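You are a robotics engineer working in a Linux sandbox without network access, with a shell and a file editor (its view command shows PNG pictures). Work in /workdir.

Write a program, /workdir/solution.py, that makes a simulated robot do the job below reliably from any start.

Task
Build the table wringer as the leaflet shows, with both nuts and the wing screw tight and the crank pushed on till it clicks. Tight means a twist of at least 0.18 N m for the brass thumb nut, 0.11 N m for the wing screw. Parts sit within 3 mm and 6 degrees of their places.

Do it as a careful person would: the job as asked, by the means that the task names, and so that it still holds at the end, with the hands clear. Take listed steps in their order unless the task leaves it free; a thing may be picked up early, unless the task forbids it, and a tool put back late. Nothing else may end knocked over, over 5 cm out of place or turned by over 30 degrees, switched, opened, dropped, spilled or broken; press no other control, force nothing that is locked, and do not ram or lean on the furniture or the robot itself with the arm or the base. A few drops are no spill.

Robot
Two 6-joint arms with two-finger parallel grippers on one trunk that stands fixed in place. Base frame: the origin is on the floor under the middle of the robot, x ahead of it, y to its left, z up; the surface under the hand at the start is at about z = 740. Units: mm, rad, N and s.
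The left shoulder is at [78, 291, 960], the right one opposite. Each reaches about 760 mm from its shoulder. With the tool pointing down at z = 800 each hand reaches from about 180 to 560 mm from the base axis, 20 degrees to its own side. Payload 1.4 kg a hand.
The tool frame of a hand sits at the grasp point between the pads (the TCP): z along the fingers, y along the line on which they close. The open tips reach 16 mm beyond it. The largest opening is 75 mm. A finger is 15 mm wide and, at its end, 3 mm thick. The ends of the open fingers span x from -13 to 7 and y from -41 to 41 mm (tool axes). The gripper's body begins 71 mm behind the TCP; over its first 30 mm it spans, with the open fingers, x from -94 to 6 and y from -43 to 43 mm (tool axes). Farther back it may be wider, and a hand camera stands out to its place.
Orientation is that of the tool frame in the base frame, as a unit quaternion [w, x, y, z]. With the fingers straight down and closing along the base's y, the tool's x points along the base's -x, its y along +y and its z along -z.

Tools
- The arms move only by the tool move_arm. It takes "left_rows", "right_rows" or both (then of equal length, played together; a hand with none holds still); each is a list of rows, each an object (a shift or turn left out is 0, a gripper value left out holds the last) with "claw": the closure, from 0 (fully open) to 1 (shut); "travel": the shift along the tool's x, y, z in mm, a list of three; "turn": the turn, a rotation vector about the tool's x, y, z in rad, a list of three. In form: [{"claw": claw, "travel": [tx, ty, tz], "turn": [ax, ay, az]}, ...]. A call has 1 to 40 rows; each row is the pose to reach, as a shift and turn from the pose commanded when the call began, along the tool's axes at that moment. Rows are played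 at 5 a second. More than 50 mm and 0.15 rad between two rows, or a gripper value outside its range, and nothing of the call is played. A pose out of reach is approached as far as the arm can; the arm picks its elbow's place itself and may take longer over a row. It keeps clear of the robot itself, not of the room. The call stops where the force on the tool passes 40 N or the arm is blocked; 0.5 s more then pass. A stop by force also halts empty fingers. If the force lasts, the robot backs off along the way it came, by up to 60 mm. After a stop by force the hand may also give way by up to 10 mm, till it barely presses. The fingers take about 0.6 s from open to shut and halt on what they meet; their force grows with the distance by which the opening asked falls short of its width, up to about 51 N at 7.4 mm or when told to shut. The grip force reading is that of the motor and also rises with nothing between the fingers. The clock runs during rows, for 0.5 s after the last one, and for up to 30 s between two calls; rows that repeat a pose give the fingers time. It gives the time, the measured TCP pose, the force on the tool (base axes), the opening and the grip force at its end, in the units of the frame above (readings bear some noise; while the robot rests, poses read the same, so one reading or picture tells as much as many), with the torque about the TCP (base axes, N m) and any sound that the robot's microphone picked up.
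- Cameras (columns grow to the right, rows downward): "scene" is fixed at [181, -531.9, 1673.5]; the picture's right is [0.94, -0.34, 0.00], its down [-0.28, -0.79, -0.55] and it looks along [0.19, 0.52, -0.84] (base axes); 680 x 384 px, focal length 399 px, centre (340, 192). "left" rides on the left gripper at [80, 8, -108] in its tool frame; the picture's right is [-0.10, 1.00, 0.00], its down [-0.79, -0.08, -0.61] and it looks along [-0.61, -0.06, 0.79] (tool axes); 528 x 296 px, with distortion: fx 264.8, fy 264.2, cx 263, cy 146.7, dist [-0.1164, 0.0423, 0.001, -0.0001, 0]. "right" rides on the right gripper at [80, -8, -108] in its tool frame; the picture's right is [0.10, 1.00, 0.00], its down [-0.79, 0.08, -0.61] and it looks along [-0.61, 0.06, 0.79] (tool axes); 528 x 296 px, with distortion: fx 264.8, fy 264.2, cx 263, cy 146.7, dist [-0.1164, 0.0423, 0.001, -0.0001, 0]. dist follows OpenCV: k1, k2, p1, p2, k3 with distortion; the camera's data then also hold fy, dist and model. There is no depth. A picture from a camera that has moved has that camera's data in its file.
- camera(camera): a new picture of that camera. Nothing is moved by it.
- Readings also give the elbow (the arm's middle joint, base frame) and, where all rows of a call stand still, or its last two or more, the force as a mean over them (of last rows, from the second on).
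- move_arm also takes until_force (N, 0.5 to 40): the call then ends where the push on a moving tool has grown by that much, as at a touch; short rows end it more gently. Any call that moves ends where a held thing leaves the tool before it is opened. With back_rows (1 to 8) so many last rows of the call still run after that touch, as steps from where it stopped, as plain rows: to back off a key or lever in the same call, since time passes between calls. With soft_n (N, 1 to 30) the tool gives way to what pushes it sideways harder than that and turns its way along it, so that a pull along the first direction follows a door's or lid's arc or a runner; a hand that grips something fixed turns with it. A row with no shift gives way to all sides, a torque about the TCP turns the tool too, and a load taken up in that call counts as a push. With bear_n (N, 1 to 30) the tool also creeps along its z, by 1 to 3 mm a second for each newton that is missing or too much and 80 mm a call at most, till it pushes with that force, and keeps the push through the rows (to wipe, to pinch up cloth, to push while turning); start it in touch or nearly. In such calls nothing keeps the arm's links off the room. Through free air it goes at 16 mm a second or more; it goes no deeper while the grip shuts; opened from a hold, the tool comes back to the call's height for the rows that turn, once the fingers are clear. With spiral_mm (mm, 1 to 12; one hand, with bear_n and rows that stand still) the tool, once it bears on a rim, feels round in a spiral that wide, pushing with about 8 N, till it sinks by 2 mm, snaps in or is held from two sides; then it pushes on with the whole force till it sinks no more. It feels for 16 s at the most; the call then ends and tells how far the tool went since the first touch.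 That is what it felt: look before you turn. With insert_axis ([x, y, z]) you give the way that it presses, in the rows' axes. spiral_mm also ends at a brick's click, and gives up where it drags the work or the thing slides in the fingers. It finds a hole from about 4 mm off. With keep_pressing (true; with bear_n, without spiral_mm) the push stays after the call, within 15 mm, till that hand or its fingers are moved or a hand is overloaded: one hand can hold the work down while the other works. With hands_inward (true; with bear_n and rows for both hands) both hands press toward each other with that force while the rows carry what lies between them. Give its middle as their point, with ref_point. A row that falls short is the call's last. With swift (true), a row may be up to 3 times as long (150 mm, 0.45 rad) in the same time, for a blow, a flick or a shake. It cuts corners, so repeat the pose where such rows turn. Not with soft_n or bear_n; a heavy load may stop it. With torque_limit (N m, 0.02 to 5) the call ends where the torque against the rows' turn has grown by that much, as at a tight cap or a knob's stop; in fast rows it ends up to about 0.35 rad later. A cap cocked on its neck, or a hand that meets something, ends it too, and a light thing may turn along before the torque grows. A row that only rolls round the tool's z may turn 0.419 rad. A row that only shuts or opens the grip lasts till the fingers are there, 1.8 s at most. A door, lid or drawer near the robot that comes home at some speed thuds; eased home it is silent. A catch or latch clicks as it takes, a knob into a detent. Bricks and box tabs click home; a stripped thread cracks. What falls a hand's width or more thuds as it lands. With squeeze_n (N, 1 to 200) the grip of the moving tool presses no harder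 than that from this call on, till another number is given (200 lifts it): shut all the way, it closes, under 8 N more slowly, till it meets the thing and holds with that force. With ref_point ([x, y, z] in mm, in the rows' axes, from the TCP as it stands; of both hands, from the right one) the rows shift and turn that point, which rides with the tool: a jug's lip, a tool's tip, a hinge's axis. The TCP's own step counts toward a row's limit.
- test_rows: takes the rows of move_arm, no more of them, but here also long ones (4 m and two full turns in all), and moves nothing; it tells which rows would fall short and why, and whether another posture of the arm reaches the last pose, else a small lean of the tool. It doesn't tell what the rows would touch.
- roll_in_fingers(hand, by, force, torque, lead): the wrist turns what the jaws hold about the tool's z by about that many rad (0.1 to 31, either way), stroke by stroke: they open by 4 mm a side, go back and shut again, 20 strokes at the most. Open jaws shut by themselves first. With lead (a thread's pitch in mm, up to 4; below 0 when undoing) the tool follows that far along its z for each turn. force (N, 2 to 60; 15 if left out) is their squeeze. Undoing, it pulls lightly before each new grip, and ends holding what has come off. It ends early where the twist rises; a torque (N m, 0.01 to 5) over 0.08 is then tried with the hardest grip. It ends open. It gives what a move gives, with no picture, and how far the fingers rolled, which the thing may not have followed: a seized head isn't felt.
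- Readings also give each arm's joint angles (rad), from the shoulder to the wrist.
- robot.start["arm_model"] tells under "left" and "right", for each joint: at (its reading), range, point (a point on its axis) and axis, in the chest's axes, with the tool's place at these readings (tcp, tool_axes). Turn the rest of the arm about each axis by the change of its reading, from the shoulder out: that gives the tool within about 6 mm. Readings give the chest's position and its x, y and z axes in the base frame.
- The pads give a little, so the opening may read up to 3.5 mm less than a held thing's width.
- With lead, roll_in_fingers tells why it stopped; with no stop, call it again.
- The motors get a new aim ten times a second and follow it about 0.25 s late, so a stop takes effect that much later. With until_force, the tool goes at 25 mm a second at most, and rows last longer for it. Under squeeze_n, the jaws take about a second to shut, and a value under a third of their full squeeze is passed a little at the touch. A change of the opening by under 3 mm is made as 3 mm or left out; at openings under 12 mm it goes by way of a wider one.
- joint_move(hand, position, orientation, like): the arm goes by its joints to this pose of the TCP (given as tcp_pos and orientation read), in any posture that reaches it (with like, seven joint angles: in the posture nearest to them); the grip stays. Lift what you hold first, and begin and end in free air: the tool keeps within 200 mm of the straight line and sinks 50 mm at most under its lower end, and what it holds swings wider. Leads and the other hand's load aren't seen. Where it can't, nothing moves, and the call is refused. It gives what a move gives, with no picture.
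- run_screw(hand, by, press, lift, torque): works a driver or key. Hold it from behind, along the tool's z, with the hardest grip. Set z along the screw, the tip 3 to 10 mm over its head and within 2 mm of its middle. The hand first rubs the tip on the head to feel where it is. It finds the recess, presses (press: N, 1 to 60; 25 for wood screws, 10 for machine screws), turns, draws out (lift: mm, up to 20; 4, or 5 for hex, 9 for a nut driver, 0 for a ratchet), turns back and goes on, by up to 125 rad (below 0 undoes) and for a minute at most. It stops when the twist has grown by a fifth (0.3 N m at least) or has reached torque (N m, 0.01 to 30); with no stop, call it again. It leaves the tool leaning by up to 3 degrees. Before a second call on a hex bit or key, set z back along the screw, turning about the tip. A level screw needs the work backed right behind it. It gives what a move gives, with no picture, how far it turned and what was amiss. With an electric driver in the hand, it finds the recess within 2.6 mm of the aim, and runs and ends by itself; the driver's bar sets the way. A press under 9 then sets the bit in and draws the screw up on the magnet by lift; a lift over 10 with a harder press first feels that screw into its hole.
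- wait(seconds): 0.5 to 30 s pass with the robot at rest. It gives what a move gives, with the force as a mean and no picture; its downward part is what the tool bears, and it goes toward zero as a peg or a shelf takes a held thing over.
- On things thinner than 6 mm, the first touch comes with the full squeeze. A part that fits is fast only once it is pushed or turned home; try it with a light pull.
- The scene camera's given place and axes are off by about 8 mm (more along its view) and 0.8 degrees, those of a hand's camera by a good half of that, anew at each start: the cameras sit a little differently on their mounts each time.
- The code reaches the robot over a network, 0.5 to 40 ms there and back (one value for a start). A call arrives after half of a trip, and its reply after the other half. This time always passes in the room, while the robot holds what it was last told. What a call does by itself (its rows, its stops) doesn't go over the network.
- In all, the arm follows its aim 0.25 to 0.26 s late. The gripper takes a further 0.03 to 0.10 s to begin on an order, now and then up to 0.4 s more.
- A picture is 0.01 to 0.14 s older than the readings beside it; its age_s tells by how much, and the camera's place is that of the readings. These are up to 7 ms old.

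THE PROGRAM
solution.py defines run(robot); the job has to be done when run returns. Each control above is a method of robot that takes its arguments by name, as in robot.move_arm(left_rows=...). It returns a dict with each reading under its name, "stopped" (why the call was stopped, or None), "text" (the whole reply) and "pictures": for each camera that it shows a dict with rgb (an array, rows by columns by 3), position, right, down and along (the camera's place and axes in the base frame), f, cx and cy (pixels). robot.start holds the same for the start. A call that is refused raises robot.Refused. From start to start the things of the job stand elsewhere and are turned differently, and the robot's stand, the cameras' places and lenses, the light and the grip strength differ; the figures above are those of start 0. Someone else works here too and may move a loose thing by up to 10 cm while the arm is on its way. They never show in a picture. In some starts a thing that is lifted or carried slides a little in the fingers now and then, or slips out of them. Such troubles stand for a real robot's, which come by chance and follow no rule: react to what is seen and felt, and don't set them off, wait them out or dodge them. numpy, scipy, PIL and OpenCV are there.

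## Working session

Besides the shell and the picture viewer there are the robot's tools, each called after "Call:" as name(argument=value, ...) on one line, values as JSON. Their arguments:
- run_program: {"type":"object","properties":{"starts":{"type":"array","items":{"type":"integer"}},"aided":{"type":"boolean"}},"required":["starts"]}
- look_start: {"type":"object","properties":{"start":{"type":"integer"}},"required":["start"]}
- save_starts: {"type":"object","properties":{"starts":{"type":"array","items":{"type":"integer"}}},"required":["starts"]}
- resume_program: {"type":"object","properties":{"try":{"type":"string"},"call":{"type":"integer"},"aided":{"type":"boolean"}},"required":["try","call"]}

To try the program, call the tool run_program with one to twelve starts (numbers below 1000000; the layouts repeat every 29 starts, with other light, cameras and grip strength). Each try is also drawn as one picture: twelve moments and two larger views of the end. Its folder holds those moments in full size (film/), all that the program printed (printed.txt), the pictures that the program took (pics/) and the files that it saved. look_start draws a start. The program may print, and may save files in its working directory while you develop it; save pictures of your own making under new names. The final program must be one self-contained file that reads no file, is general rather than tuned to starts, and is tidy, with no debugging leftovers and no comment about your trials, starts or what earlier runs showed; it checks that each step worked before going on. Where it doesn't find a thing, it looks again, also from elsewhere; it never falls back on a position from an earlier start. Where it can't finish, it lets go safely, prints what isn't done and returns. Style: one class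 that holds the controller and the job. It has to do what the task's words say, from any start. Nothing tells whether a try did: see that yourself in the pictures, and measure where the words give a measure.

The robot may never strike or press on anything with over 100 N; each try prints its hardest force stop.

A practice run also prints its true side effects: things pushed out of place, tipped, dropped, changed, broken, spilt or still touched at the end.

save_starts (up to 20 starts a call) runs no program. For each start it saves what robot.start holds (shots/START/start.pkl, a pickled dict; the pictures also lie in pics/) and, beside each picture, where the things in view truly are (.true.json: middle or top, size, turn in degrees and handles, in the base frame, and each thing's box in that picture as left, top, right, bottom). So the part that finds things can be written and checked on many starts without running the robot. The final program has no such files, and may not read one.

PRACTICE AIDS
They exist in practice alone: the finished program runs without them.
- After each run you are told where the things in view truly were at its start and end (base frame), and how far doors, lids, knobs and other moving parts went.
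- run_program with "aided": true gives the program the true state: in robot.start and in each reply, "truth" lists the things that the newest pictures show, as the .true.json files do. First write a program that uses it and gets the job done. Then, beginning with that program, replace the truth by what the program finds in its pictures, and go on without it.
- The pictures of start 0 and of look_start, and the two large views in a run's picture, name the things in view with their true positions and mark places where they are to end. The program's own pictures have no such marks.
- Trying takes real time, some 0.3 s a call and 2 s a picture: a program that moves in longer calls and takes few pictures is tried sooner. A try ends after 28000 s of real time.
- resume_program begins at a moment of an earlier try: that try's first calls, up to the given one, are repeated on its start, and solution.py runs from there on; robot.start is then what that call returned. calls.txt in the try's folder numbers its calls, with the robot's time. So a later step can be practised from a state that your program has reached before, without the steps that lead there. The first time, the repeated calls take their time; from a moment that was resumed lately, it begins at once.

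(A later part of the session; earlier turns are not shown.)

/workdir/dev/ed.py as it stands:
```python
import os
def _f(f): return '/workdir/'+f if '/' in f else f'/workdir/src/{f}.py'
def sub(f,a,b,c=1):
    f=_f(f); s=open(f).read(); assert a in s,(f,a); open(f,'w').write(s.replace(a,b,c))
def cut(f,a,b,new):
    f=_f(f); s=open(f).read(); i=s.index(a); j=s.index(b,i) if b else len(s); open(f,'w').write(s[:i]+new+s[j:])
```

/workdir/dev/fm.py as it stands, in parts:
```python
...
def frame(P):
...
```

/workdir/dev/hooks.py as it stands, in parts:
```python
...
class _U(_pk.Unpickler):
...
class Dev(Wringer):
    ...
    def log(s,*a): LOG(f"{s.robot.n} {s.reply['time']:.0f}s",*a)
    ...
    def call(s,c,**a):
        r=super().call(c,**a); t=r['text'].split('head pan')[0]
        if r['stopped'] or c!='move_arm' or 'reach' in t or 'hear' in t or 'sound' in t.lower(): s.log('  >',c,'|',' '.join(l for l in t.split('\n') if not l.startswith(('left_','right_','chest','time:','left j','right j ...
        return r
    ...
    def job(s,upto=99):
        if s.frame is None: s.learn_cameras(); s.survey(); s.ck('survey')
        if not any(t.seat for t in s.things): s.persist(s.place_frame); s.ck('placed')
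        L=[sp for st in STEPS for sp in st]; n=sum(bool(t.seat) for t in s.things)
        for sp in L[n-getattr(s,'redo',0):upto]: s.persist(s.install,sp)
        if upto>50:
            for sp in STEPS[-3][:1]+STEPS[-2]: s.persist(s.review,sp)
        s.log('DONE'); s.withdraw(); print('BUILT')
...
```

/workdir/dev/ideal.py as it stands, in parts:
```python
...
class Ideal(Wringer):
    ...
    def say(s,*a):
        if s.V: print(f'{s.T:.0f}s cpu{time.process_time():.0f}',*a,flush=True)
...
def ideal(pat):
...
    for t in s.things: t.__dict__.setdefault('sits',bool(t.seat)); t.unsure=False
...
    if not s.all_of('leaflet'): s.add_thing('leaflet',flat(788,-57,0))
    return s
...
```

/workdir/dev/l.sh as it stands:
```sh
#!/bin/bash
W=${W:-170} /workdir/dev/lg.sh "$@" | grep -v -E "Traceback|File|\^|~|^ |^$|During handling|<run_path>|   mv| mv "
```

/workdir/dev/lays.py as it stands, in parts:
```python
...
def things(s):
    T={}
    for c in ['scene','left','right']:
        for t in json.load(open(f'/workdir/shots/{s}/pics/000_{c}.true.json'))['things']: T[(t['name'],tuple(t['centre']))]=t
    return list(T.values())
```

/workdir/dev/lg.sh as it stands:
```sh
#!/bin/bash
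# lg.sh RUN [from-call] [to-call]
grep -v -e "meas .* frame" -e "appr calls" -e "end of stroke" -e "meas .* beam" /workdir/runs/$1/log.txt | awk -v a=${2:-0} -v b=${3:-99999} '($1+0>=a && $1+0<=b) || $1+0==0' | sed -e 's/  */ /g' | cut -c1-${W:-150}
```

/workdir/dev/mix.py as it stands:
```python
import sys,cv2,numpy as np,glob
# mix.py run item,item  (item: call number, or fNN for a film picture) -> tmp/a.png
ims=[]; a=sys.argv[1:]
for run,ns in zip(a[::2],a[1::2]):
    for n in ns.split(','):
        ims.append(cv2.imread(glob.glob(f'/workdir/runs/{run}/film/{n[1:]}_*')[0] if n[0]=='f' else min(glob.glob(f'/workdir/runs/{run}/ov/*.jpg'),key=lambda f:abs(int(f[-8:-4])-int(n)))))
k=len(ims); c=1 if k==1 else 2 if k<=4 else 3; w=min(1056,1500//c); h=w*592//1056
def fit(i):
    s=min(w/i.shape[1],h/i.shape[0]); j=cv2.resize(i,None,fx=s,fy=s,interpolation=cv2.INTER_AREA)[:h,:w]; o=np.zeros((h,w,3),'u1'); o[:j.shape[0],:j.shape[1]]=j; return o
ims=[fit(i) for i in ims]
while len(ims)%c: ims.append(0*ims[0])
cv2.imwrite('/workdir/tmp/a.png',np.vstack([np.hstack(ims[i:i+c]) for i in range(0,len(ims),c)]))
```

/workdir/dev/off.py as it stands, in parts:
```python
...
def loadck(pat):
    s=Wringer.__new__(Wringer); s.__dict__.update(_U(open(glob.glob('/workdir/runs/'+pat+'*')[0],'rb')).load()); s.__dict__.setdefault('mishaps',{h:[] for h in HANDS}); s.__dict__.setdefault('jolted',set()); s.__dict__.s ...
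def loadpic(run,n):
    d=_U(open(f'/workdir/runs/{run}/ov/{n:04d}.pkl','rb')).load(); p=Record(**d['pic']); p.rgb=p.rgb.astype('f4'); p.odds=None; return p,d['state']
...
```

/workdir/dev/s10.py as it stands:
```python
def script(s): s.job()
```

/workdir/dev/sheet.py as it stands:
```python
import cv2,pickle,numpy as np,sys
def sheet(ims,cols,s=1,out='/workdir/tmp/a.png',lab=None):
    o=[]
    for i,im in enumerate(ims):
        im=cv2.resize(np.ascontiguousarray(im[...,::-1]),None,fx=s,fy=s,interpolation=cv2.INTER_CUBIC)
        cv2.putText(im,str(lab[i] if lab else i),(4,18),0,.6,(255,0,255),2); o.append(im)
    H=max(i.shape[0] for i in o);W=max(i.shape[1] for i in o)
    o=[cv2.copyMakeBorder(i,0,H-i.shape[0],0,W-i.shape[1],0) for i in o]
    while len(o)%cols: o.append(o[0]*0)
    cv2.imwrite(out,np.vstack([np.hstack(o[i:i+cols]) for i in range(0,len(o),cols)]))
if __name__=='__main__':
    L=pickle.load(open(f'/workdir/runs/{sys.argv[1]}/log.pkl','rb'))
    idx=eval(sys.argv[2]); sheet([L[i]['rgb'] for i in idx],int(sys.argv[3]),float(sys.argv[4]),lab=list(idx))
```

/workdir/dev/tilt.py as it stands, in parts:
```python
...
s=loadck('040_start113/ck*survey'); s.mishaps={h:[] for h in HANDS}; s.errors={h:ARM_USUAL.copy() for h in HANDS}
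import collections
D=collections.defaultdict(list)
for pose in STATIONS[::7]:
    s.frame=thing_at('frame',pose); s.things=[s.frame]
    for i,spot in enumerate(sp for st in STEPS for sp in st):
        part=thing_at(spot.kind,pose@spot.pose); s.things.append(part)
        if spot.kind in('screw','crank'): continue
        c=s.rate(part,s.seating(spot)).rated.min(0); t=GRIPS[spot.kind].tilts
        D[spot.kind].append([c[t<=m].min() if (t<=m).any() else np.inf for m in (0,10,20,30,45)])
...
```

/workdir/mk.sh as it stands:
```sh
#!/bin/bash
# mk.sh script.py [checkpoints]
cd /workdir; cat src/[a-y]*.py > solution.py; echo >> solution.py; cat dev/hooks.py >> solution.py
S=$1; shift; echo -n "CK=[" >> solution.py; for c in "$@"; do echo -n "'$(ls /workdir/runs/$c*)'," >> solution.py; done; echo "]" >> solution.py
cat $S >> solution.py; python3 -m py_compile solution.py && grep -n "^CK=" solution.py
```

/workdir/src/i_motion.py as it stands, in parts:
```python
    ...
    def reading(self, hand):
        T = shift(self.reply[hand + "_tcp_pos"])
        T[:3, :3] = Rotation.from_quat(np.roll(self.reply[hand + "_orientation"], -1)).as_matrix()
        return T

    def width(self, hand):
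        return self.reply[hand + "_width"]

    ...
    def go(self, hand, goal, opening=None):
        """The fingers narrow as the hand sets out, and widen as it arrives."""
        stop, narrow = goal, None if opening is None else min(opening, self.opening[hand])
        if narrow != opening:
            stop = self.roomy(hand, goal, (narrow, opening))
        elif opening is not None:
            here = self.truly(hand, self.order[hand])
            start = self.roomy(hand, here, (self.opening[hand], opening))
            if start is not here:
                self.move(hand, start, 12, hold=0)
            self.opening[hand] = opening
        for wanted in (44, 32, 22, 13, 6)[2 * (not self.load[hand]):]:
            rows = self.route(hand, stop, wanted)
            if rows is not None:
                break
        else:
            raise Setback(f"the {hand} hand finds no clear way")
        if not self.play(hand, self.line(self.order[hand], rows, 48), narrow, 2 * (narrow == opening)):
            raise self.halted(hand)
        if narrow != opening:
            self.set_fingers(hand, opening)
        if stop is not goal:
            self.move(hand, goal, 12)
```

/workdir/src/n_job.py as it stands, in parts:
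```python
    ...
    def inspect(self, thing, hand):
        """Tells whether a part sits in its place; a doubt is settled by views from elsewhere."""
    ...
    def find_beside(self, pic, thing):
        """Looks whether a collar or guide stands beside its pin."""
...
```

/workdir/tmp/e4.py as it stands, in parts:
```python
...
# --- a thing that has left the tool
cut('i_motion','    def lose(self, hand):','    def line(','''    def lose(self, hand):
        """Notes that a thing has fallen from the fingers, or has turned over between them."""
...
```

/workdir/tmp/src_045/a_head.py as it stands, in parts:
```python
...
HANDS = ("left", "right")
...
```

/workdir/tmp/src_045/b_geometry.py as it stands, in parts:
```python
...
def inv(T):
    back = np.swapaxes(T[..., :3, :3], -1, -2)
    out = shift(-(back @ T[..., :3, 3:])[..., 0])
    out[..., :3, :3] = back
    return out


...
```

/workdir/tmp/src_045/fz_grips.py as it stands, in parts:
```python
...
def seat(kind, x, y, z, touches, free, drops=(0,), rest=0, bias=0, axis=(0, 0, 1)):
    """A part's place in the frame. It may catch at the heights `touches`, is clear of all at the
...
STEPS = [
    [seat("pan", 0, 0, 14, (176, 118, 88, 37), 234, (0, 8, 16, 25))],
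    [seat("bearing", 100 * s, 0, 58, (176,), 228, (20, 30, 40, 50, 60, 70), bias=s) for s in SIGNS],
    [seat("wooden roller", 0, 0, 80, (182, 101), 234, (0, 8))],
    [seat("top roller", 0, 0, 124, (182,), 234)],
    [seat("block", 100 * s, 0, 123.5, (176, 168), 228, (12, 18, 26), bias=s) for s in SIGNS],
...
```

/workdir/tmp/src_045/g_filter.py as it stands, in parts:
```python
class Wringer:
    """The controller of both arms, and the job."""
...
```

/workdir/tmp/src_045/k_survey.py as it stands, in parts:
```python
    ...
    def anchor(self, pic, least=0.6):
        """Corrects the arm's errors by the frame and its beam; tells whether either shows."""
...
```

```bash
cd /workdir; for r in "045_start261 1160 1260" "045_start268 1150 1250" "045_start280 1250 1340"; do echo "== $r"; W=210 dev/l.sh $r | grep -v -E "route|ARRIVAL" | cut -c1-210; done
```

```text
== 045_start261 1160 1260
1164 2035s meas 1164 crank share 0.81 n 194 sur 1 [ 1.3 -0. -0.1] [ 0. -0. 0.2]
1167 2040s shut 7.4 [-5.0, 5.5, 2.3]
1169 2043s load 1169 crank share 0.89 n 106 w 7.2 [ 0.2 -0.2 0.6] [-0.1 -1. 0.1]
1171 2052s load 1171 crank share 0.85 n 107 w 7.2 [ 0.1 -0.1 1.1] [ 0. -0.1 -0.1]
1175 2056s load 1175 crank share 0.86 n 107 w 7.2 [ 0.1 -0.2 0.9] [ 0.1 -0.1 -0.2]
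1178 2060s creep to 13.5 True 25.0,-0.1,1.2 20.8,0.5,0.9 16.7,-0.7,-0.6 11.5,-1.0,-0.3 F [6.1, 3.2, -4.0]
1181 2063s creep to -1.0 False 5.5,-0.1,-0.2 4.6,0.1,-0.1 4.1,0.0,-0.4 F [11.0, 1.8, -7.9]
1215 2107s GAUGE 1215 crank [-0.4 -1.2 -1.1] True 0.91/56 [-0.1 0.4 -0.4]
1215 2107s SETBACK the crank does not click home
1215 2107s INSTALL crank [118.5 0. 80. ]
1218 2110s > move_arm | heard: snap
1220 2112s GAUGE 1220 crank [ 0.1 -1.5 -1.2] True 0.87/67 [-0.1 0. -0.6]
1220 2112s CK crank cpu 195 rss 506
1221 2112s GAUGE 1221 board [-0. 1.5 -2.3] True 0.98/117 [ 0.3 -0.3 -0.2]
1221 2112s INSTALL board [ 0. 57.6 88. ]
1221 2112s CK board cpu 195 rss 506
1222 2112s GAUGE 1222 guide None False 0.00/0 0.00/0 0.00/0 [ 0. 0. -105.]
1223 2114s > move_arm | left hand out of reach, approached as far as the arm can: row 4 (row 4: joint 4 at its end (1 is at the shoulder); short by 11.0 mm and 0.017 rad)
1224 2115s > move_arm | left hand out of reach, approached as far as the arm can: row 1 (row 1: joint 4 at its end (1 is at the shoulder); short by 24.0 mm and 0.052 rad)
1225 2116s > move_arm | left hand out of reach, approached as far as the arm can: row 1 (row 1: joint 4 at its end (1 is at the shoulder); short by 13.0 mm and 0.035 rad)
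1226 2117s > move_arm | left hand out of reach, approached as far as the arm can: row 1 (row 1: joint 4 at its end (1 is at the shoulder); short by 14.0 mm and 0.035 rad)
1227 2118s > move_arm | left hand out of reach, approached as far as the arm can: row 3 (row 3: joint 4 at its end (1 is at the shoulder); short by 9.0 mm and 0.105 rad)
1231 2127s GAUGE 1231 guide [-1.8 -0.8 -2.6] True 1.00/51 [ -2.4 -0. -105. ]
1231 2127s INSTALL guide [ 60. -57.6 100. ]
1231 2127s CK guide cpu 196 rss 506
1232 2127s GAUGE 1232 guide None False 0.00/0 0.00/0 0.00/0 [ 0. 0. -90.]
1234 2129s GAUGE 1234 guide [-0.1 0.9 0.1] True 0.95/66 [ -0. 1. -90.]
1234 2129s INSTALL guide [-60. -57.6 100. ]
1234 2129s CK guide cpu 197 rss 506
1234 2129s DONE
== 045_start268 1150 1250
1152 2111s GAUGE 1152 guide [0.1 0.5 0.4] True 1.00/68 [ 0.4 -0.2 -135. ]
1152 2111s CK guide cpu 246 rss 445
1152 2111s INSTALL crank [118.5 0. 80. ]
1152 2111s PLAN crank right cost 7.6 tilt -10 lean 0 at [15.4 21.5 3. ] [ 189.4 -330.8 751.9] -> [272.6 11. 820. ] cpu 1.8
1155 2120s meas 1155 crank share 0.91 n 140 sur 0 [-0.5 -1. -0. ] [-0.1 0. -0.1]
1157 2124s shut 7.2 [1.3, 0.3, 3.2]
1159 2126s load 1159 crank share 0.96 n 67 w 7.2 [ 0.1 0.1 -0.7] [-0.1 1. -0.2]
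1161 2132s load 1161 crank share 0.97 n 67 w 7.2 [ 0. 0.1 -0.7] [-0. 1.2 -0.2]
1165 2136s load 1165 crank share 0.97 n 67 w 7.2 [-0. 0.1 -0.7] [-0. 1.2 -0.2]
1169 2140s creep to 13.5 True 27.6,1.4,0.0 23.4,-0.4,1.1 18.5,-0.0,0.4 15.2,-0.4,-0.2 10.1,-0.2,0.0 F [-6.3, -2.9, 2.7]
1174 2146s creep to -1.0 True 4.8,-0.3,0.2 3.0,-1.3,0.8 1.5,-0.9,0.3 0.9,-0.2,0.7 -0.3,-0.4,0.0 F [-12.7, -8.6, 1.7]
1205 2184s GAUGE 1205 crank [-1.1 -0.7 0.7] True 0.90/125 [1.5 0.1 0.7]
1205 2184s SETBACK the crank does not click home
1205 2184s INSTALL crank [118.5 0. 80. ]
1209 2188s > move_arm | heard: snap
1211 2190s GAUGE 1211 crank [1.5 0.1 1.1] True 0.89/138 [ 1.4 -0. 1.2]
1211 2190s CK crank cpu 252 rss 445
1212 2190s GAUGE 1212 board None False 0.00/0 0.00/0 [ -0. -0. 180.]
1216 2200s GAUGE 1216 board [0.5 1.7 0.9] True 0.89/237 [ 0.8 1.5 -179.9]
1216 2200s INSTALL board [ 0. 57.6 88. ]
1216 2200s CK board cpu 253 rss 445
1217 2200s GAUGE 1217 guide None False 0.00/0 0.00/0 0.00/0 [ 0. 0. -75.]
1221 2211s GAUGE 1221 guide [-0.1 -1. 0.5] True 1.00/65 [ 0.5 -0.2 -75. ]
1221 2211s INSTALL guide [ 60. -57.6 100. ]
1221 2211s CK guide cpu 253 rss 445
1222 2211s GAUGE 1222 guide None False 0.00/0 0.00/0 0.00/0 [ 0. 0. -135.]
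1224 2213s GAUGE 1224 guide [ 0.5 -1.3 3.2] True 0.96/78 [ -1.8 1.9 -135. ]
1224 2213s INSTALL guide [-60. -57.6 100. ]
1224 2213s CK guide cpu 253 rss 445
1224 2213s DONE
== 045_start280 1250 1340
1251 2179s shut 7.3 [-1.3, 1.5, 3.1]
1253 2182s load 1253 crank share 0.96 n 138 w 7.3 [-0. -0.2 0.2] [-0.1 -0.3 0.2]
1256 2203s load 1256 crank share 0.87 n 138 w 7.3 [ 0. -0.1 0.1] [-0.2 -0.8 -0. ]
1260 2207s load 1260 crank share 0.87 n 139 w 7.3 [-0.3 -0.1 0.4] [-0.2 -0.4 -0. ]
1264 2211s creep to 13.5 True 30.1,-1.0,-1.5 25.5,0.1,-0.7 20.5,-0.8,1.9 17.5,-1.0,1.7 14.2,-0.2,0.1 F [2.8, 1.4, -2.4]
1268 2216s creep to -1.0 True 2.4,-0.0,0.1 1.5,-0.2,-0.2 0.2,-0.2,-0.1 -0.1,-1.1,-0.2 F [2.8, 6.3, 0.1]
1300 2256s GAUGE 1300 crank [ 4.8 -1.3 0.5] True 0.83/194 [-1.5 0. 8.9]
1300 2256s SETBACK the crank does not click home
1300 2256s INSTALL crank [118.5 0. 80. ]
1325 2285s > move_arm | heard: snap
1327 2288s GAUGE 1327 crank [-4.9 -0.4 0.6] True 0.87/182 [0.3 0. 0.4]
1327 2288s CK crank cpu 220 rss 389
1328 2288s GAUGE 1328 board [-1.8 -1.3 1.5] True 0.82/61 [ 0. 0.4 -0.2]
1328 2288s INSTALL board [ 0. 57.6 88. ]
1328 2288s CK board cpu 220 rss 389
1329 2288s GAUGE 1329 guide None False 1.00/4 0.76/4 0.52/7 [ 0.1 -0.3 -90. ]
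1330 2293s > move_arm | left hand out of reach, approached as far as the arm can: row 20 (row 20: joint 4 at its end (1 is at the shoulder); short by 17.0 mm and 0.087 rad)
1333 2300s GAUGE 1333 guide [-1.9 0.2 2.5] True 0.82/41 [ 0.1 -1. -90. ]
1333 2300s INSTALL guide [ 60. -57.6 100. ]
1333 2300s CK guide cpu 221 rss 389
1334 2300s GAUGE 1334 guide None False 0.00/0 0.00/0 0.00/0 [ 0. -0. -135.]
1336 2303s GAUGE 1336 guide [0.8 0.7 0.3] True 1.00/53 [ 2.1 0.5 -135. ]
1336 2303s INSTALL guide [-60. -57.6 100. ]
1336 2303s CK guide cpu 221 rss 389
1336 2303s DONE
```

```bash
cd /workdir; sed -n 1180,1222p runs/045_start261/calls.txt | cut -c1-150; grep -h -B1 -A1 "heard" runs/04[135]_start*/log.txt | grep -E "heard" | cut -c1-120 | awk '{$1="";$2=""; print}' | sort | uniq -c | sort -rn | head; grep -H -E "snap|click home" runs/04[0135]_start*/log.txt | cut -c1-110
```

```text
1180 2061.8 s move_arm
1181 2063.0 s move_arm
1182 2064.3 s move_arm
1183 2065.4 s move_arm
1184 2067.1 s move_arm
1185 2069.1 s move_arm
1186 2074.5 s move_arm
1187 2076.4 s move_arm
1188 2076.4 s camera
1189 2077.8 s move_arm
1190 2078.9 s move_arm
1191 2080.0 s move_arm
1192 2081.1 s move_arm
1193 2082.2 s move_arm
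1194 2083.4 s move_arm
1195 2084.5 s move_arm
1196 2085.6 s move_arm
1197 2086.7 s move_arm
1198 2087.9 s move_arm
1199 2089.0 s move_arm
1200 2090.1 s move_arm
1201 2091.2 s move_arm
1202 2092.3 s move_arm
1203 2093.5 s move_arm
1204 2094.6 s move_arm
1205 2095.7 s move_arm
1206 2096.8 s move_arm
1207 2097.9 s move_arm
1208 2099.1 s move_arm
1209 2100.2 s move_arm
1210 2101.3 s move_arm
1211 2102.4 s move_arm
1212 2103.5 s move_arm
1213 2104.7 s move_arm
1214 2106.8 s move_arm
1215 2106.8 s camera
1216 2108.6 s move_arm
1217 2108.6 s camera
1218 2110.0 s move_arm
1219 2111.9 s move_arm
1220 2111.9 s camera
1221 2112.1 s camera
1222 2112.2 s camera
     15   > move_arm | heard: snap
      3   > move_arm | heard: thud stops so far: 2, the hardest at 53 N
      1   > move_arm | heard: thud stops so far: 9, the hardest at 55 N
      1   > move_arm | heard: thud stopped in row 6 (right hand): the held thing left the tool; the commanded pose is
      1   > move_arm | heard: thud stopped in row 21 (right hand): the held thing left the tool; the commanded pose i
      1   > move_arm | heard: snap stops so far: 2, the hardest at 45 N
runs/040_start113/log.txt:1225 2022s   > move_arm | heard: snap stops so far: 1, the hardest at 41 N
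runs/040_start114/log.txt:1170 1992s   > move_arm | heard: snap
runs/040_start122/log.txt:1267 2154s   > move_arm | heard: snap
runs/040_start123/log.txt:1286 2190s SETBACK the crank does not click home
runs/040_start123/log.txt:1323 2245s SETBACK the crank does not click home
runs/040_start123/log.txt:1361 2307s SETBACK the crank does not click home
runs/040_start123/log.txt:1404 2388s SETBACK the crank does not click home
runs/040_start123/log.txt:1440 2441s SETBACK the crank does not click home
runs/040_start123/log.txt:    raise Setback("the crank does not click home")
runs/040_start123/log.txt:<run_path>.Setback: the crank does not click home
runs/040_start124/log.txt:1288 2167s   > move_arm | heard: snap
runs/041_start155/log.txt:1383 2261s   > move_arm | heard: snap
runs/041_start158/log.txt:1231 2001s   > move_arm | heard: snap
runs/041_start159/log.txt:1175 1920s   > move_arm | heard: snap stops so far: 2, the hardest at 45 N
runs/041_start161/log.txt:1252 2049s   > move_arm | heard: snap
runs/043_start202/log.txt:1296 2268s   > move_arm | heard: snap
runs/043_start203/log.txt:1311 2244s   > move_arm | heard: snap
runs/043_start207/log.txt:1281 2195s   > move_arm | heard: snap
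runs/043_start215/log.txt:1648 2807s   > move_arm | heard: snap
runs/043_start223/log.txt:1325 2202s SETBACK the crank does not click home
runs/043_start223/log.txt:1332 2210s   > move_arm | heard: snap
runs/045_start261/log.txt:1215 2107s SETBACK the crank does not click home
runs/045_start261/log.txt:1218 2110s   > move_arm | heard: snap
runs/045_start268/log.txt:1205 2184s SETBACK the crank does not click home
runs/045_start268/log.txt:1209 2188s   > move_arm | heard: snap
runs/045_start272/log.txt:1223 2198s   > move_arm | heard: snap
runs/045_start280/log.txt:1300 2256s SETBACK the crank does not click home
runs/045_start280/log.txt:1325 2285s   > move_arm | heard: snap
runs/045_start283/log.txt:1208 2175s   > move_arm | heard: snap
runs/045_start284/log.txt:1265 2229s   > move_arm | heard: snap
runs/045_start286/log.txt:1331 2401s   > move_arm | heard: snap
```

```bash
cd /workdir; W=170 dev/l.sh 045_start280 565 690 | grep -v -E "route|ARRIVAL" | cut -c1-170 | head -60; python3 dev/mix.py 045_start280 $(ls runs/045_start280/ov | grep jpg | sed 's/.jpg//' | awk '$1>=572 && $1<=590' | sed 's/^0*//' | head -4 | paste -sd,)
```

```text
567 933s creep to -1.0 True -0.7,0.1,2.7 0.4,0.1,1.1 -1.0,-0.3,0.3 0.0,-0.3,-0.1 F [2.6, 0.2, 4.7]
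570 936s GAUGE 570 collar [-0.8 -1.4 3. ] True 0.98/56 [-1.6 0.7 30. ]
570 936s CK collar cpu 148 rss 353
570 936s INSTALL collar [-100. 16.5 192. ]
570 936s PLAN collar right cost 3.5 tilt -10 lean 0 at [ 0.1 0. 11. ] [ 317.3 -160.9 740. ] -> [355.1 -7. 932. ] cpu 0.3
574 946s meas 574 collar share 0.99 n 65 sur 0 [-0.8 -1. -0.2] [-0. 0.1 -0. ]
577 951s shut 18.2 [-4.1, -2.0, 2.4]
579 953s load 579 collar share 0.81 n 61 w 18.2 [-0.2 -0.1 -1. ] [ 0. 1.5 -0. ]
582 962s load 582 collar share 0.39 n 61 w 18.2 [-0.2 -0.1 -1. ] [ 0. 1.5 -0. ]
583 963s SETBACK the collar can't be made out in the fingers
583 963s RECOVER
586 972s load 586 collar share 0.77 n 60 w 18.2 [-0.2 -0. -1. ] [ 0.1 1.4 -0. ]
591 979s meas 591 collar share 0.94 n 69 sur 0 [-0.7 -2. 0.1] [-0. 0. -0.]
591 979s INSTALL collar [-100. 16.5 192. ]
591 979s PLAN collar right cost 3.5 tilt -10 lean 0 at [ 0.1 0. 11. ] [ 316.3 -163.3 740. ] -> [355.1 -6.9 932. ] cpu 0.3
594 982s meas 594 collar share 0.99 n 67 sur 0 [-0.6 0.1 -0.1] [-0. 0. 0.]
598 988s shut 18.2 [4.0, 0.9, 0.8]
600 989s load 600 collar share 0.79 n 61 w 18.2 [ 0.6 -0. -0.8] [ 0. 1.5 -0. ]
602 994s load 602 collar share 0.89 n 61 w 18.2 [ 0.8 -0.1 -0.7] [ 0.1 -0.3 -0. ]
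605 996s load 605 collar share 0.93 n 61 w 18.2 [ 0.7 -0.1 -0.7] [0.1 0.5 0. ]
610 1001s creep to 21.0 True -2.0,2.0,32.3 -1.2,0.9,31.9 0.6,-0.1,29.7 0.5,0.2,26.7 0.4,-0.7,25.0 0.1,0.3,20.5 F [6.4, 4.3, 2.7]
614 1005s creep to -1.0 True -0.2,-0.0,3.5 0.7,0.3,2.4 0.1,0.0,0.0 0.2,0.4,-0.4 F [6.3, 2.3, 6.1]
617 1009s GAUGE 617 collar [0.9 1.2 4. ] True 0.99/56 [ -3.8 0.5 -135. ]
617 1009s CK collar cpu 154 rss 353
617 1009s INSTALL nut [100. -16.5 204. ]
617 1009s PLAN nut right cost 2.5 tilt 10 lean 0 at [ 0.3 0. 11. ] [ 439.2 -283. 740. ] -> [ 340. -120. 740.] cpu 0.6
617 1009s PLAN nut left cost 2.9 tilt -20 lean 0 at [-0.7 0. 11.1] [ 340. -120. 740.] -> [462.4 165.2 944. ] cpu 0.6
620 1014s meas 620 nut share 0.11 n 88 sur 0 BAD [ 0.1 -0.4 0. ] [-0. -0. -0.]
620 1014s meas 620 nut share 0.07 n 88 sur 0 BAD [1. 0.8 0.1] [ 0. -0. 0.]
622 1016s meas 622 nut share 0.04 n 59 sur 0 BAD [-0.2 0.3 -0. ] [0. 0. 0.]
622 1016s meas 622 nut share 0.08 n 62 sur 0 BAD [ 0.4 -1.2 0. ] [-0. -0. -0.]
624 1020s SETBACK the nut is not where it was
624 1020s RECOVER
628 1024s meas 626 nut share 0.73 n 82 sur 0 [2.7 1.2 0.2] [ 0. -0. 0.]
628 1024s meas 628 nut share 0.83 n 80 sur 5 [-2.5 -0.9 0.4] [-0. 0.2 -0.1]
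628 1024s INSTALL nut [100. -16.5 204. ]
628 1024s PLAN nut right cost 2.5 tilt 10 lean 0 at [ 0.3 0. 11. ] [ 412.4 -337.1 740. ] -> [ 340. -120. 740.] cpu 0.6
628 1024s PLAN nut left cost 2.9 tilt -20 lean 0 at [-0.7 0. 11.1] [ 340. -120. 740.] -> [462.3 165.2 944. ] cpu 0.6
631 1030s meas 631 nut share 0.94 n 81 sur 0 [ 0.7 -0. 0.4] [-0. -0.1 -0. ]
635 1036s shut 26.1 [2.0, 0.1, 2.9]
637 1038s load 637 nut share 1.00 n 70 w 26.1 [-0.1 -0.1 -0.5] [0. 1. 0.]
639 1042s load 639 nut share 1.00 n 70 w 26.1 [-0.1 -0.1 -0.6] [-0. 0.9 0. ]
644 1048s meas 644 nut share 0.88 n 89 sur 2 [ 3.8 -0.1 0.6] [ 0.1 -0.1 0. ]
644 1048s PLAN nut left cost 2.4 tilt -20 lean 0 at [-0.7 0. 11.1] [ 343.1 -120.3 740. ] -> [462.3 165.2 944. ] cpu 0.1
649 1064s meas 649 nut share 0.82 n 76 sur 1 [-1.1 -0.9 0.4] [-0.1 -0. -0. ]
652 1068s shut 27.1 [-4.1, 10.1, 3.2]
654 1071s load 654 nut share 1.00 n 79 w 27.1 [ 2.5 0.2 -0.3] [-0.1 1.6 0. ]
658 1085s load 658 nut share 0.84 n 81 w 27.1 [ 2.5 0.1 -0.2] [-0. 1.7 0. ]
662 1089s load 662 nut share 0.84 n 81 w 27.1 [ 2.5 0.1 -0.2] [-0. 1.7 0. ]
669 1095s creep to 9.0 True 0.5,-1.0,28.0 0.3,-0.3,17.8 -0.4,0.2,15.1 -0.7,-0.1,13.0 -0.9,-0.1,10.8 -0.4,-0.2,9.1 F [9.2, 0.5, 2.9]
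671 1097s creep to 7.0 False -0.4,-0.2,9.1 -1.4,-0.4,8.4 -1.2,-0.5,8.2 F [7.3, -0.1, 6.8]
674 1100s GAUGE 674 nut [-0.5 -0.2 8.1] True 0.92/79 [-0.6 -0.5 30. ]
677 1106s GAUGE 677 nut [-0. 0.5 8.1] True 0.91/81 [ 0.9 -0.5 30. ]
```

View /workdir/tmp/a.png

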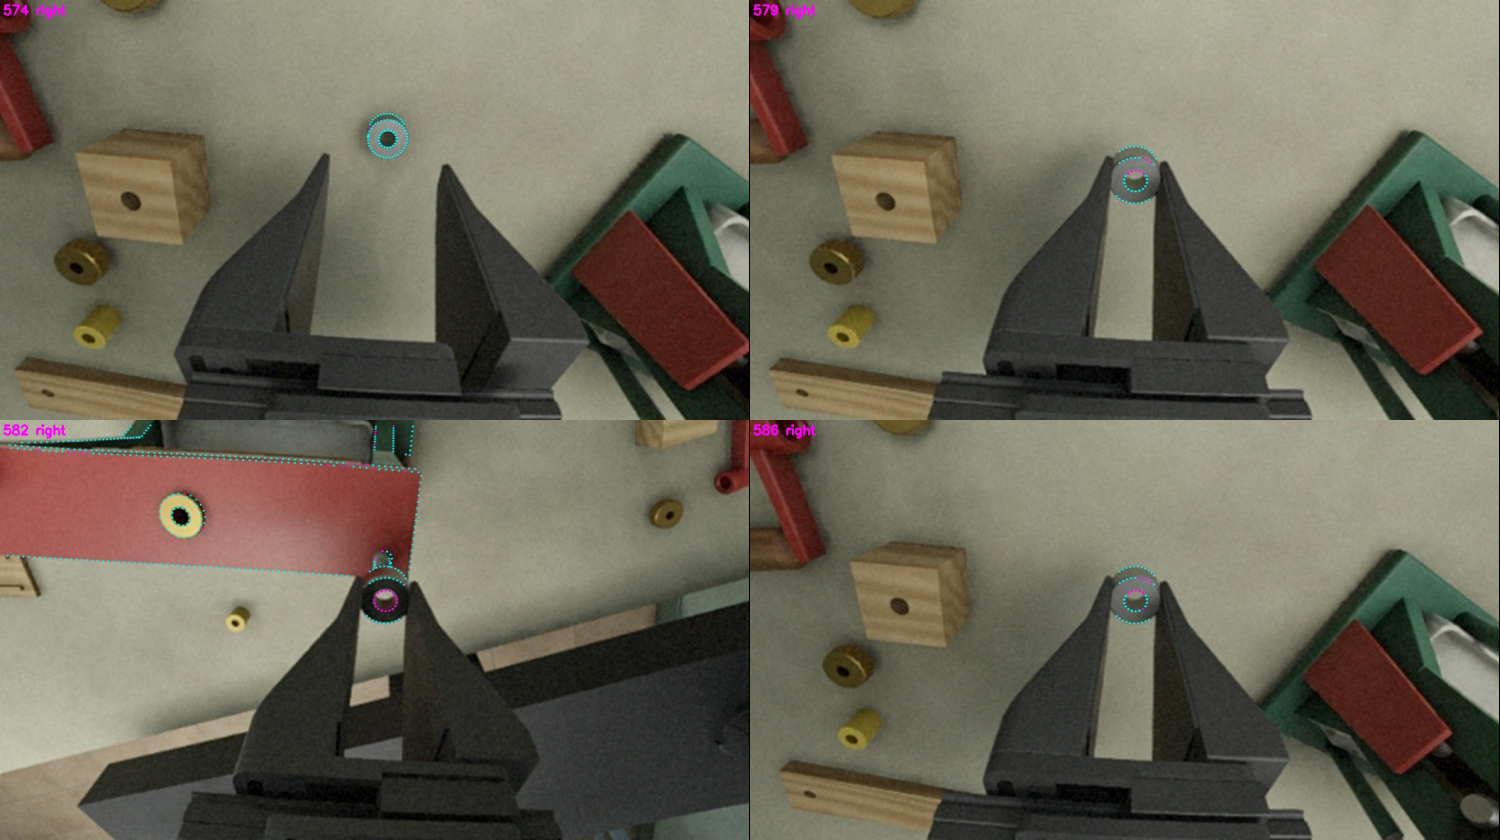

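```bash
cd /workdir; export OMP_NUM_THREADS=1; cat > tmp/q.py <<'E'
exec(open('/workdir/dev/off.py').read())
s=loadck('045_start273/ck0044')
def tryit(run,n,kind,pick):
    p,st=loadpic(run,n); s.things=st['things']; s.errors=st['errors']; s.cov=st['cov'].astype('f8'); s.frame=s.things[0]; s.mount=st['mount']; s.seen_at=st['seen_at']; s.load=dict.fromkeys(HANDS)
    th=[t for t in s.things if t.kind==kind and t.seat][pick]; th.lost=False
    s.anchor(p); t=time.time(); r=s.find_beside(p,th); print(run,n,kind,r,(inv(s.frame.pose)@th.pose-th.seat.pose)[:3,3],round(time.time()-t,1))
for n in (1382,1384,1386,1388,1452,1454,1456): tryit('045_start273',n,'guide',-1)
for n in (1231,1234): 
    for k in (0,1): tryit('045_start261',n,'guide',k)
for n in (570,617): tryit('045_start280',n,'collar',0)
E
python3 tmp/q.py; cat dev/ideal.py | head -70; cat dev/allideal.sh
```

```text
045_start273 1382 guide True [ 7.26 15.04  0.  ] 0.1
045_start273 1384 guide True [ 7.31 14.71  0.  ] 0.1
045_start273 1386 guide True [ 7.38 14.67  0.  ] 0.1
045_start273 1388 guide True [ 7.56 14.47  0.  ] 0.1
045_start273 1452 guide True [ 7.41 14.89  0.  ] 0.1
045_start273 1454 guide True [ 7.5  14.85  0.  ] 0.1
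045_start273 1456 guide True [ 7.51 14.73  0.  ] 0.1
045_start261 1231 guide False [ 0. -0.  0.] 0.1
045_start261 1231 guide False [-0. -0.  0.] 0.0
045_start261 1234 guide False [ 0.   -0.   -2.59] 0.0
045_start261 1234 guide False [-0.  0.  0.] 0.1
045_start280 570 collar False [-0.  0.  0.] 0.1
045_start280 617 collar False [ 0. -0.  0.] 0.0
"""the job's planning on an ideal robot"""
from off import *
RG=np.random.default_rng(int(__import__("os").environ.get("SEED",0)))
class Ideal(Wringer):
    T=0;N=0;V=True
    def say(s,*a):
        if s.V: print(f'{s.T:.0f}s cpu{time.process_time():.0f}',*a,flush=True)
    def reading(s,h): return s.order[h]
    def width(s,h): return s.w[h]
    def play(s,h,orders,opening=None,hold=2,**o):
        orders=list(orders); v=untwist(inv(np.array([s.order[h]]+orders[:-1]))@np.array(orders))
        if not o.get('swift'): assert norm(v[:,:3]).max()<50 and norm(v[:,3:]).max()<.15,v
        m=inverse(h,np.array(orders))[1].min()
        if m<0: s.say('OUT OF REACH',m,sys._getframe(2).f_code.co_name)
        s.order[h]=orders[-1]; s.T+=.2*(len(orders)+hold)+.5; s.N+=1
        if opening is not None: s.opening[h]=opening; s.w[h]=max(opening,s.expect_w); s.T+=.5
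        return True
    def look(s,h): return Record(hand=h)
    def locate(s,*a,**k): return Record(good=True,share=1,count=99)
    def check_load(s,*a,**k): return Record(good=True,share=1,count=99)
    def pick(s,th,leg):
        s.expect_w=GRIPS[th.kind].width; s.picks+=1; return super().pick(th,leg)
    def swing(s,e,a,h,g,w):
        s.expect_w=w; s.say('swing',e,round(a/DEG),h,w); s.swings+=1; super().swing(e,a,h,g,w); s.frame.pose=s.frame.pose@flat(*RG.normal(size=3)*(6,6,.035),0); s.say('  frame',s.frame.pose[:2,3].round(),round(yaw_of(s.frame.pose)/DEG))
    def plan(s,th,goal,*a,**k):
        try: L=super().plan(th,goal,*a,**k)
        except Setback:
            a=s.rate(th,s.resting(th,th.pose)); b=s.rate(th,s.resting(th,th.pose),False)
            near=sorted((round(float(norm((o.pose-th.pose)[:2,3]))),o.kind) for o in s.things if o is not th)[:2]
            print('  FAIL',th.kind,'at',th.pose[:3,3].round(),round(yaw_of(th.pose)/DEG),'start',a.rated.min(1),'reach only',b.rated.min(1),'goal',goal.rated.min(1),near,'frame',s.frame.pose[:2,3].round(),round(yaw_of(s.frame.pose)/DEG)); raise
        g=GRIPS[th.kind]; o=''
        for l in L:
            k=norm((g.poses-l.grip).reshape(-1,16)).argmin(); o+=f' [{l.hand} {l.cost:.1f} t{g.tilts[k]} l{g.leans[k]} -> {l.end.poses[l.last][:3,3].round()}]'
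        s.say('plan',th.kind,th.pose[:2,3].round(),o); return L
    def walks(s,*b):
        t=time.time(); W=super().walks(*b); s.say('walks',len(W),f'{time.time()-t:.1f}s',*[(round(w.cost,1),[(int(e),round(a/DEG)) for e,a in w.swings],[t.kind for t in w.in_way],w.pose[:2,3].round(),round(yaw_of(w.pose)/DEG)) for w in W[:1]]); return W
def ideal(pat):
    s=loadck(pat); s.__class__=Ideal; s.w=dict(s.opening); s.expect_w=0; s.picks=s.swings=0; s.reply={'stopped':None,'left_force':[0,0,0],'right_force':[0,0,0],'text':''}
    for t in s.things: t.__dict__.setdefault('sits',bool(t.seat)); t.unsure=False
    s.station=s.frame.pose; s.bearable=POOR; s.clicked=False; s.mishaps={h:[] for h in HANDS}
    if not s.all_of('leaflet'): s.add_thing('leaflet',flat(788,-57,0))
    return s
def click_home(s,c,sp):
    if s.pushing(c,sp) is None: raise Setback('no push')
Ideal.click_home=click_home
def gauge(s,pic,th,h): return h[0]*th.seat.axis,True
Ideal.gauge=gauge
def collect(s,pics):
    for t in s.things: t.lost=False
Ideal.collect=collect
Ideal.press=lambda s,h: 9
Ideal.anchor=lambda s,*a,**k: True
Ideal.misplaced=lambda s,p: False
def tug(s,th,hold):
    s.expect_w=20; p=th.pose; s.picks+=1
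    try: Wringer.tug(s,th,hold)
    except Setback: print('  FAIL tug',th.kind,p[:2,3].round(),round(yaw_of(p)/DEG),'frame',s.frame.pose[:2,3].round(),round(yaw_of(s.frame.pose)/DEG)); raise
    print('  tug',th.kind,p[:2,3].round(),th.pose[:2,3].round(),flush=True)
Ideal.tug=tug
def tighten(s,th,sp):
    w=s.turning(th,sp); s.say('  turning',w and (w.hand,round(w.arc/DEG),round(w.merit))); th.pose=s.frame.pose@sp.pose
Ideal.tighten=tighten
def whole(pat,V=True):
    s=ideal(pat); s.V=V; s.persist(s.place_frame); s.say('placed',s.picks,s.swings); p=s.picks
    for sp in [sp for st in STEPS for sp in st]: s.install(sp)
    s.V=True; s.say(pat[:11],'done picks',p,s.picks,'swings',s.swings,'calls',s.N,s.frame.pose[:2,3].round(),round(yaw_of(s.frame.pose)/DEG))
if __name__=='__main__':
    for p in sys.argv[2:]:
        try: whole(p,int(sys.argv[1]))
        except Setback as e: print(p,'SETBACK',e,flush=True)
#!/bin/bash
cd /workdir/dev; export OMP_NUM_THREADS=1
printf '%s\n' "$@" | xargs -P2 -I{} sh -c 'python3 ideal.py 0 {} 2>&1 | cut -c1-230 | tail -7 > ../tmp/ideal_$(echo {} | tr / _).txt'
for p in "$@"; do cat ../tmp/ideal_$(echo $p | tr / _).txt; done
```

```bash
cd /workdir; cat >> dev/ideal.py <<'E'
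E
python3 - <<'E'
s=open('/workdir/dev/ideal.py').read()
s=s.replace("def whole(pat,V=True):","""import collections
ST=collections.Counter()
def route(s,h,g,w):
    t=time.process_time(); r=Wringer.route(s,h,g,w); ST['cpu']+=round(time.process_time()-t,1)
    if r is not None: ST[bool(s.load[h]),w]+=1; ST['rows',bool(s.load[h])]+=len(r)
    return r
Ideal.route=route
def whole(pat,V=True):""")
s=s.replace("s.V=True; s.say(pat[:11]","print(dict(ST)); s.V=True; s.say(pat[:11]")
open('/workdir/dev/ideal.py','w').write(s)
E
time dev/allideal.sh '045_start273/ck*survey' '045_start264/ck*survey' '045_start280/ck*survey' '045_start286/ck*survey'
```

```text
  tug board [ 576. -317.] [ 576. -377.]
  tug collar [ 721. -138.] [ 513. -258.]
  tug screw [ 537. -575.] [ 450. -552.]
  tug board [ 720. -420.] [ 512. -540.]
{'cpu': 24.400000000000013, (False, 22): 55, ('rows', False): 1236, (True, 44): 34, ('rows', True): 887, (False, 6): 1, (False, 13): 2, (True, 32): 1}
1335s cpu148 045_start27 done picks 8 39 swings 4 calls 685 [410. -32.] -116
{'cpu': 20.799999999999994, (False, 22): 56, ('rows', False): 1084, (True, 44): 32, ('rows', True): 726, (False, 6): 1, (False, 13): 2}
1309s cpu209 045_start26 done picks 4 32 swings 11 calls 704 [417.  92.] -113
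  tug beam [193. 110.] [253. 110.]
{'cpu': 31.399999999999995, (False, 22): 40, ('rows', False): 990, (True, 44): 26, ('rows', True): 694, (False, 13): 2, (False, 6): 1, (True, 22): 2}
1047s cpu78 045_start28 done picks 2 29 swings 1 calls 571 [419.  83.] 67
  tug block [ 180. -114.] [201. -93.]
  tug block [571. -38.] [ 486. -123.]
  tug beam [197. 215.] [317. 215.]
{'cpu': 24.4, (False, 22): 42, ('rows', False): 875, (True, 44): 25, ('rows', True): 581, (False, 13): 1, (True, 32): 3, (False, 6): 1}
1042s cpu87 045_start28 done picks 2 31 swings 1 calls 585 [409.  12.] 63
real	4m57.307s
user	8m38.777s
sys	0m2.742s
```

```bash
cd /workdir; ls runs/045_start273/ck* | tail -3; cat > dev/s17.py <<'E'
def script(s):
    st=_U(open('/workdir/runs/045_start273/ov/1388.pkl','rb')).load()['state']
    s.things=st['things']; s.errors=st['errors']; s.frame=s.things[0]; s.cov=st['cov'].astype('f8'); s.reply=s.robot.start; s.robot.n=1388
    for h in HANDS: s.order[h]=s.reading(h); s.opening[h]=s.width(h)
    g=[t for t in s.things if t.seat is STEPS[-2][1]][0]
    g.sits=s.inspect(g,'right'); s.log('sits',g.sits,g.lost)
    s.redo=1; s.job()
E
./mk.sh dev/s17.py $(cd runs; ls 045_start273/ck*guide* | tail -1)
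```

```text
runs/045_start273/ck1290_board.pkl
runs/045_start273/ck1337_guide.pkl
runs/045_start273/ck1981_crash.pkl
3205:CK=['/workdir/runs/045_start273/ck1337_guide.pkl',]
```

Call:
resume_program(try="045_start273", call=1388)

```text
start 273: the program ran to its end; ended at 2439 s after 26 calls; force stops 3, the hardest at 50 N; side effects: mg stand was pushed out of place; picture: runs/049_start273/film.png
truly, at the start (base frame, mm): wringer frame middle [573.0, -86.0, 849.0], turned -97.0 degrees; drip pan middle [402.0, 400.0, 750.0], turned 106.0 degrees; bronze bearing middle [436.0, 250.0, 751.0], turned 74.0 degrees; pressure block middle [384.0, -258.0, 753.0], turned 84.0 degrees; bronze bearing middle [369.0, 243.0, 751.0], turned -60.0 degrees; pressure block middle [406.0, -175.0, 753.0], turned -41.0 degrees; wooden roller middle [561.0, 220.0, 770.0], turned -18.0 degrees; top roller middle [642.0, 204.0, 770.0], turned 162.0 degrees; leaf spring middle [464.0, -76.0, 750.0], turned -88.0 degrees; top beam middle [391.0, -14.0, 750.0], turned -89.0 degrees; steel collar middle [450.0, 87.0, 746.0], turned 13.0 degrees; feed board middle [570.0, -315.0, 746.0], turned -88.0 degrees; cloth guide middle [677.0, -257.0, 751.0], turned -67.0 degrees; steel collar middle [715.0, -137.0, 746.0], turned -166.0 degrees; feed board middle [713.0, -418.0, 746.0], turned 25.0 degrees; cloth guide middle [632.0, -585.0, 751.0], turned 154.0 degrees
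truly, at the end (base frame, mm): wringer frame middle [408.0, -168.0, 856.0], turned -119.0 degrees; drip pan middle [402.0, -173.0, 771.0], turned 61.0 degrees; bronze bearing middle [396.0, 93.0, 751.0], turned 29.0 degrees; bronze bearing middle [357.0, -262.0, 822.0], turned 61.0 degrees; pressure block middle [362.0, 151.0, 753.0], turned -60.0 degrees; wooden roller middle [514.0, -308.0, 764.0], turned 27.0 degrees; top roller middle [642.0, 204.0, 770.0], turned 162.0 degrees; leaf spring middle [514.0, 424.0, 750.0], turned 90.0 degrees; top beam middle [441.0, -595.0, 750.0], turned 166.0 degrees; feed board middle [499.0, -440.0, 764.0], turned 102.0 degrees; cloth guide middle [677.0, -257.0, 751.0], turned -67.0 degrees; steel collar middle [715.0, -137.0, 746.0], turned -166.0 degrees; feed board middle [713.0, -418.0, 746.0], turned 25.0 degrees; cloth guide middle [632.0, -585.0, 751.0], turned 154.0 degrees; brass thumb nut middle [388.0, -311.0, 749.0], turned -1.0 degrees; brass thumb nut middle [355.0, -486.0, 748.0], turned 163.0 degrees
CRASH <run_path>.Setback: the right hand was stopped: it falls short
```

```bash
cd /workdir; for f in runs/0{39,40,41,43,45}_start*/log.txt; do r=$(dirname $f); e=$(grep -E "BUILT|CRASH" $r/printed.txt | cut -c1-90); s=$(grep -h "slipped" $r/printed.txt | grep -v CRASH | sed 's/Setback: the //; s/ slipped in the fingers.//' | paste -sd,); echo "$(basename $r) [$s] $e"; done
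```

```text
 [] 
040_start112 [] CRASH <run_path>.Setback: the block is not where it was
040_start113 [] BUILT
040_start114 [] BUILT
040_start119 [] CRASH <run_path>.Setback: the left hand was stopped: stopped in row 4 (left hand): the for
040_start121 [] CRASH <run_path>.Setback: the left hand was stopped: stopped in row 7 (left hand): the for
040_start122 [pan slipped from the fingers.,crank slipped from the fingers.] BUILT
040_start123 [] CRASH <run_path>.Setback: the crank does not click home
040_start124 [] BUILT
040_start133 [] CRASH <run_path>.Setback: the grip on the spring missed
041_start144 [] CRASH <run_path>.Setback: there is no room to move the bearing
041_start149 [] CRASH <run_path>.Setback: the nut is out of reach
041_start155 [] BUILT
041_start156 [spring slipped from the fingers.] CRASH <run_path>.Setback: the board does not get nearer to its place
041_start157 [] CRASH <run_path>.Setback: the collar is out of reach
041_start158 [] BUILT
041_start159 [] BUILT
041_start160 [bearing slipped from the fingers.] CRASH <run_path>.Setback: the place of the bearing is out of reach
041_start161 [] BUILT
043_start202 [] BUILT
043_start203 [bearing slipped from the fingers.,spring slipped from the fingers.] BUILT
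043_start207 [] BUILT
043_start214 [pan slipped from the fingers.] CRASH <run_path>.Setback: the collar is not where it was
043_start215 [] BUILT
043_start222 [board slipped from the fingers.] CRASH <run_path>.Setback: the board is not where it was
043_start223 [board slipped from the fingers.] BUILT
043_start225 [] CRASH <run_path>.Setback: the nut is not where it was
043_start226 [pan slipped from the fingers.,pan slipped from the fingers.] CRASH <run_path>.Setback: the pan does not sit in its place
045_start261 [] BUILT
045_start264 [spring,spring,spring] CRASH <run_path>.Setback: the spring does not go in
045_start268 [board] BUILT
045_start272 [] BUILT
045_start273 [] CRASH <run_path>.Setback: not found: guide
045_start280 [] BUILT
045_start283 [bearing] BUILT
045_start284 [] BUILT
045_start286 [] BUILTgrep: runs/039_start*/printed.txt: No such file or directory
grep: runs/039_start*/printed.txt: No such file or directory
basename: extra operand ‘runs/039_start114’
Try 'basename --help' for more information.
```

```bash
cd /workdir; cat > tmp/e1.py <<'E'
from ed import *
sub('i_motion','''        for wanted in (44, 32, 22, 13, 6)[2 * (not self.load[hand]):]:''','''        long_load = self.load[hand] and self.load[hand].model.radius > 70
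        for wanted in (44, 32, 22, 13, 6)[0 if long_load else 2:]:''')
sub('dev/hooks.py',"""        r=super().call(c,**a); t=""","""        if s.robot.n>2000: raise RuntimeError('too many calls')
        r=super().call(c,**a); t=""")
E
PYTHONPATH=dev python3 tmp/e1.py; ./mk.sh dev/s10.py; df -h /workdir | tail -1
```

```text
3207:CK=[]
/dev/vda        252G   15G   67G  18% /
```

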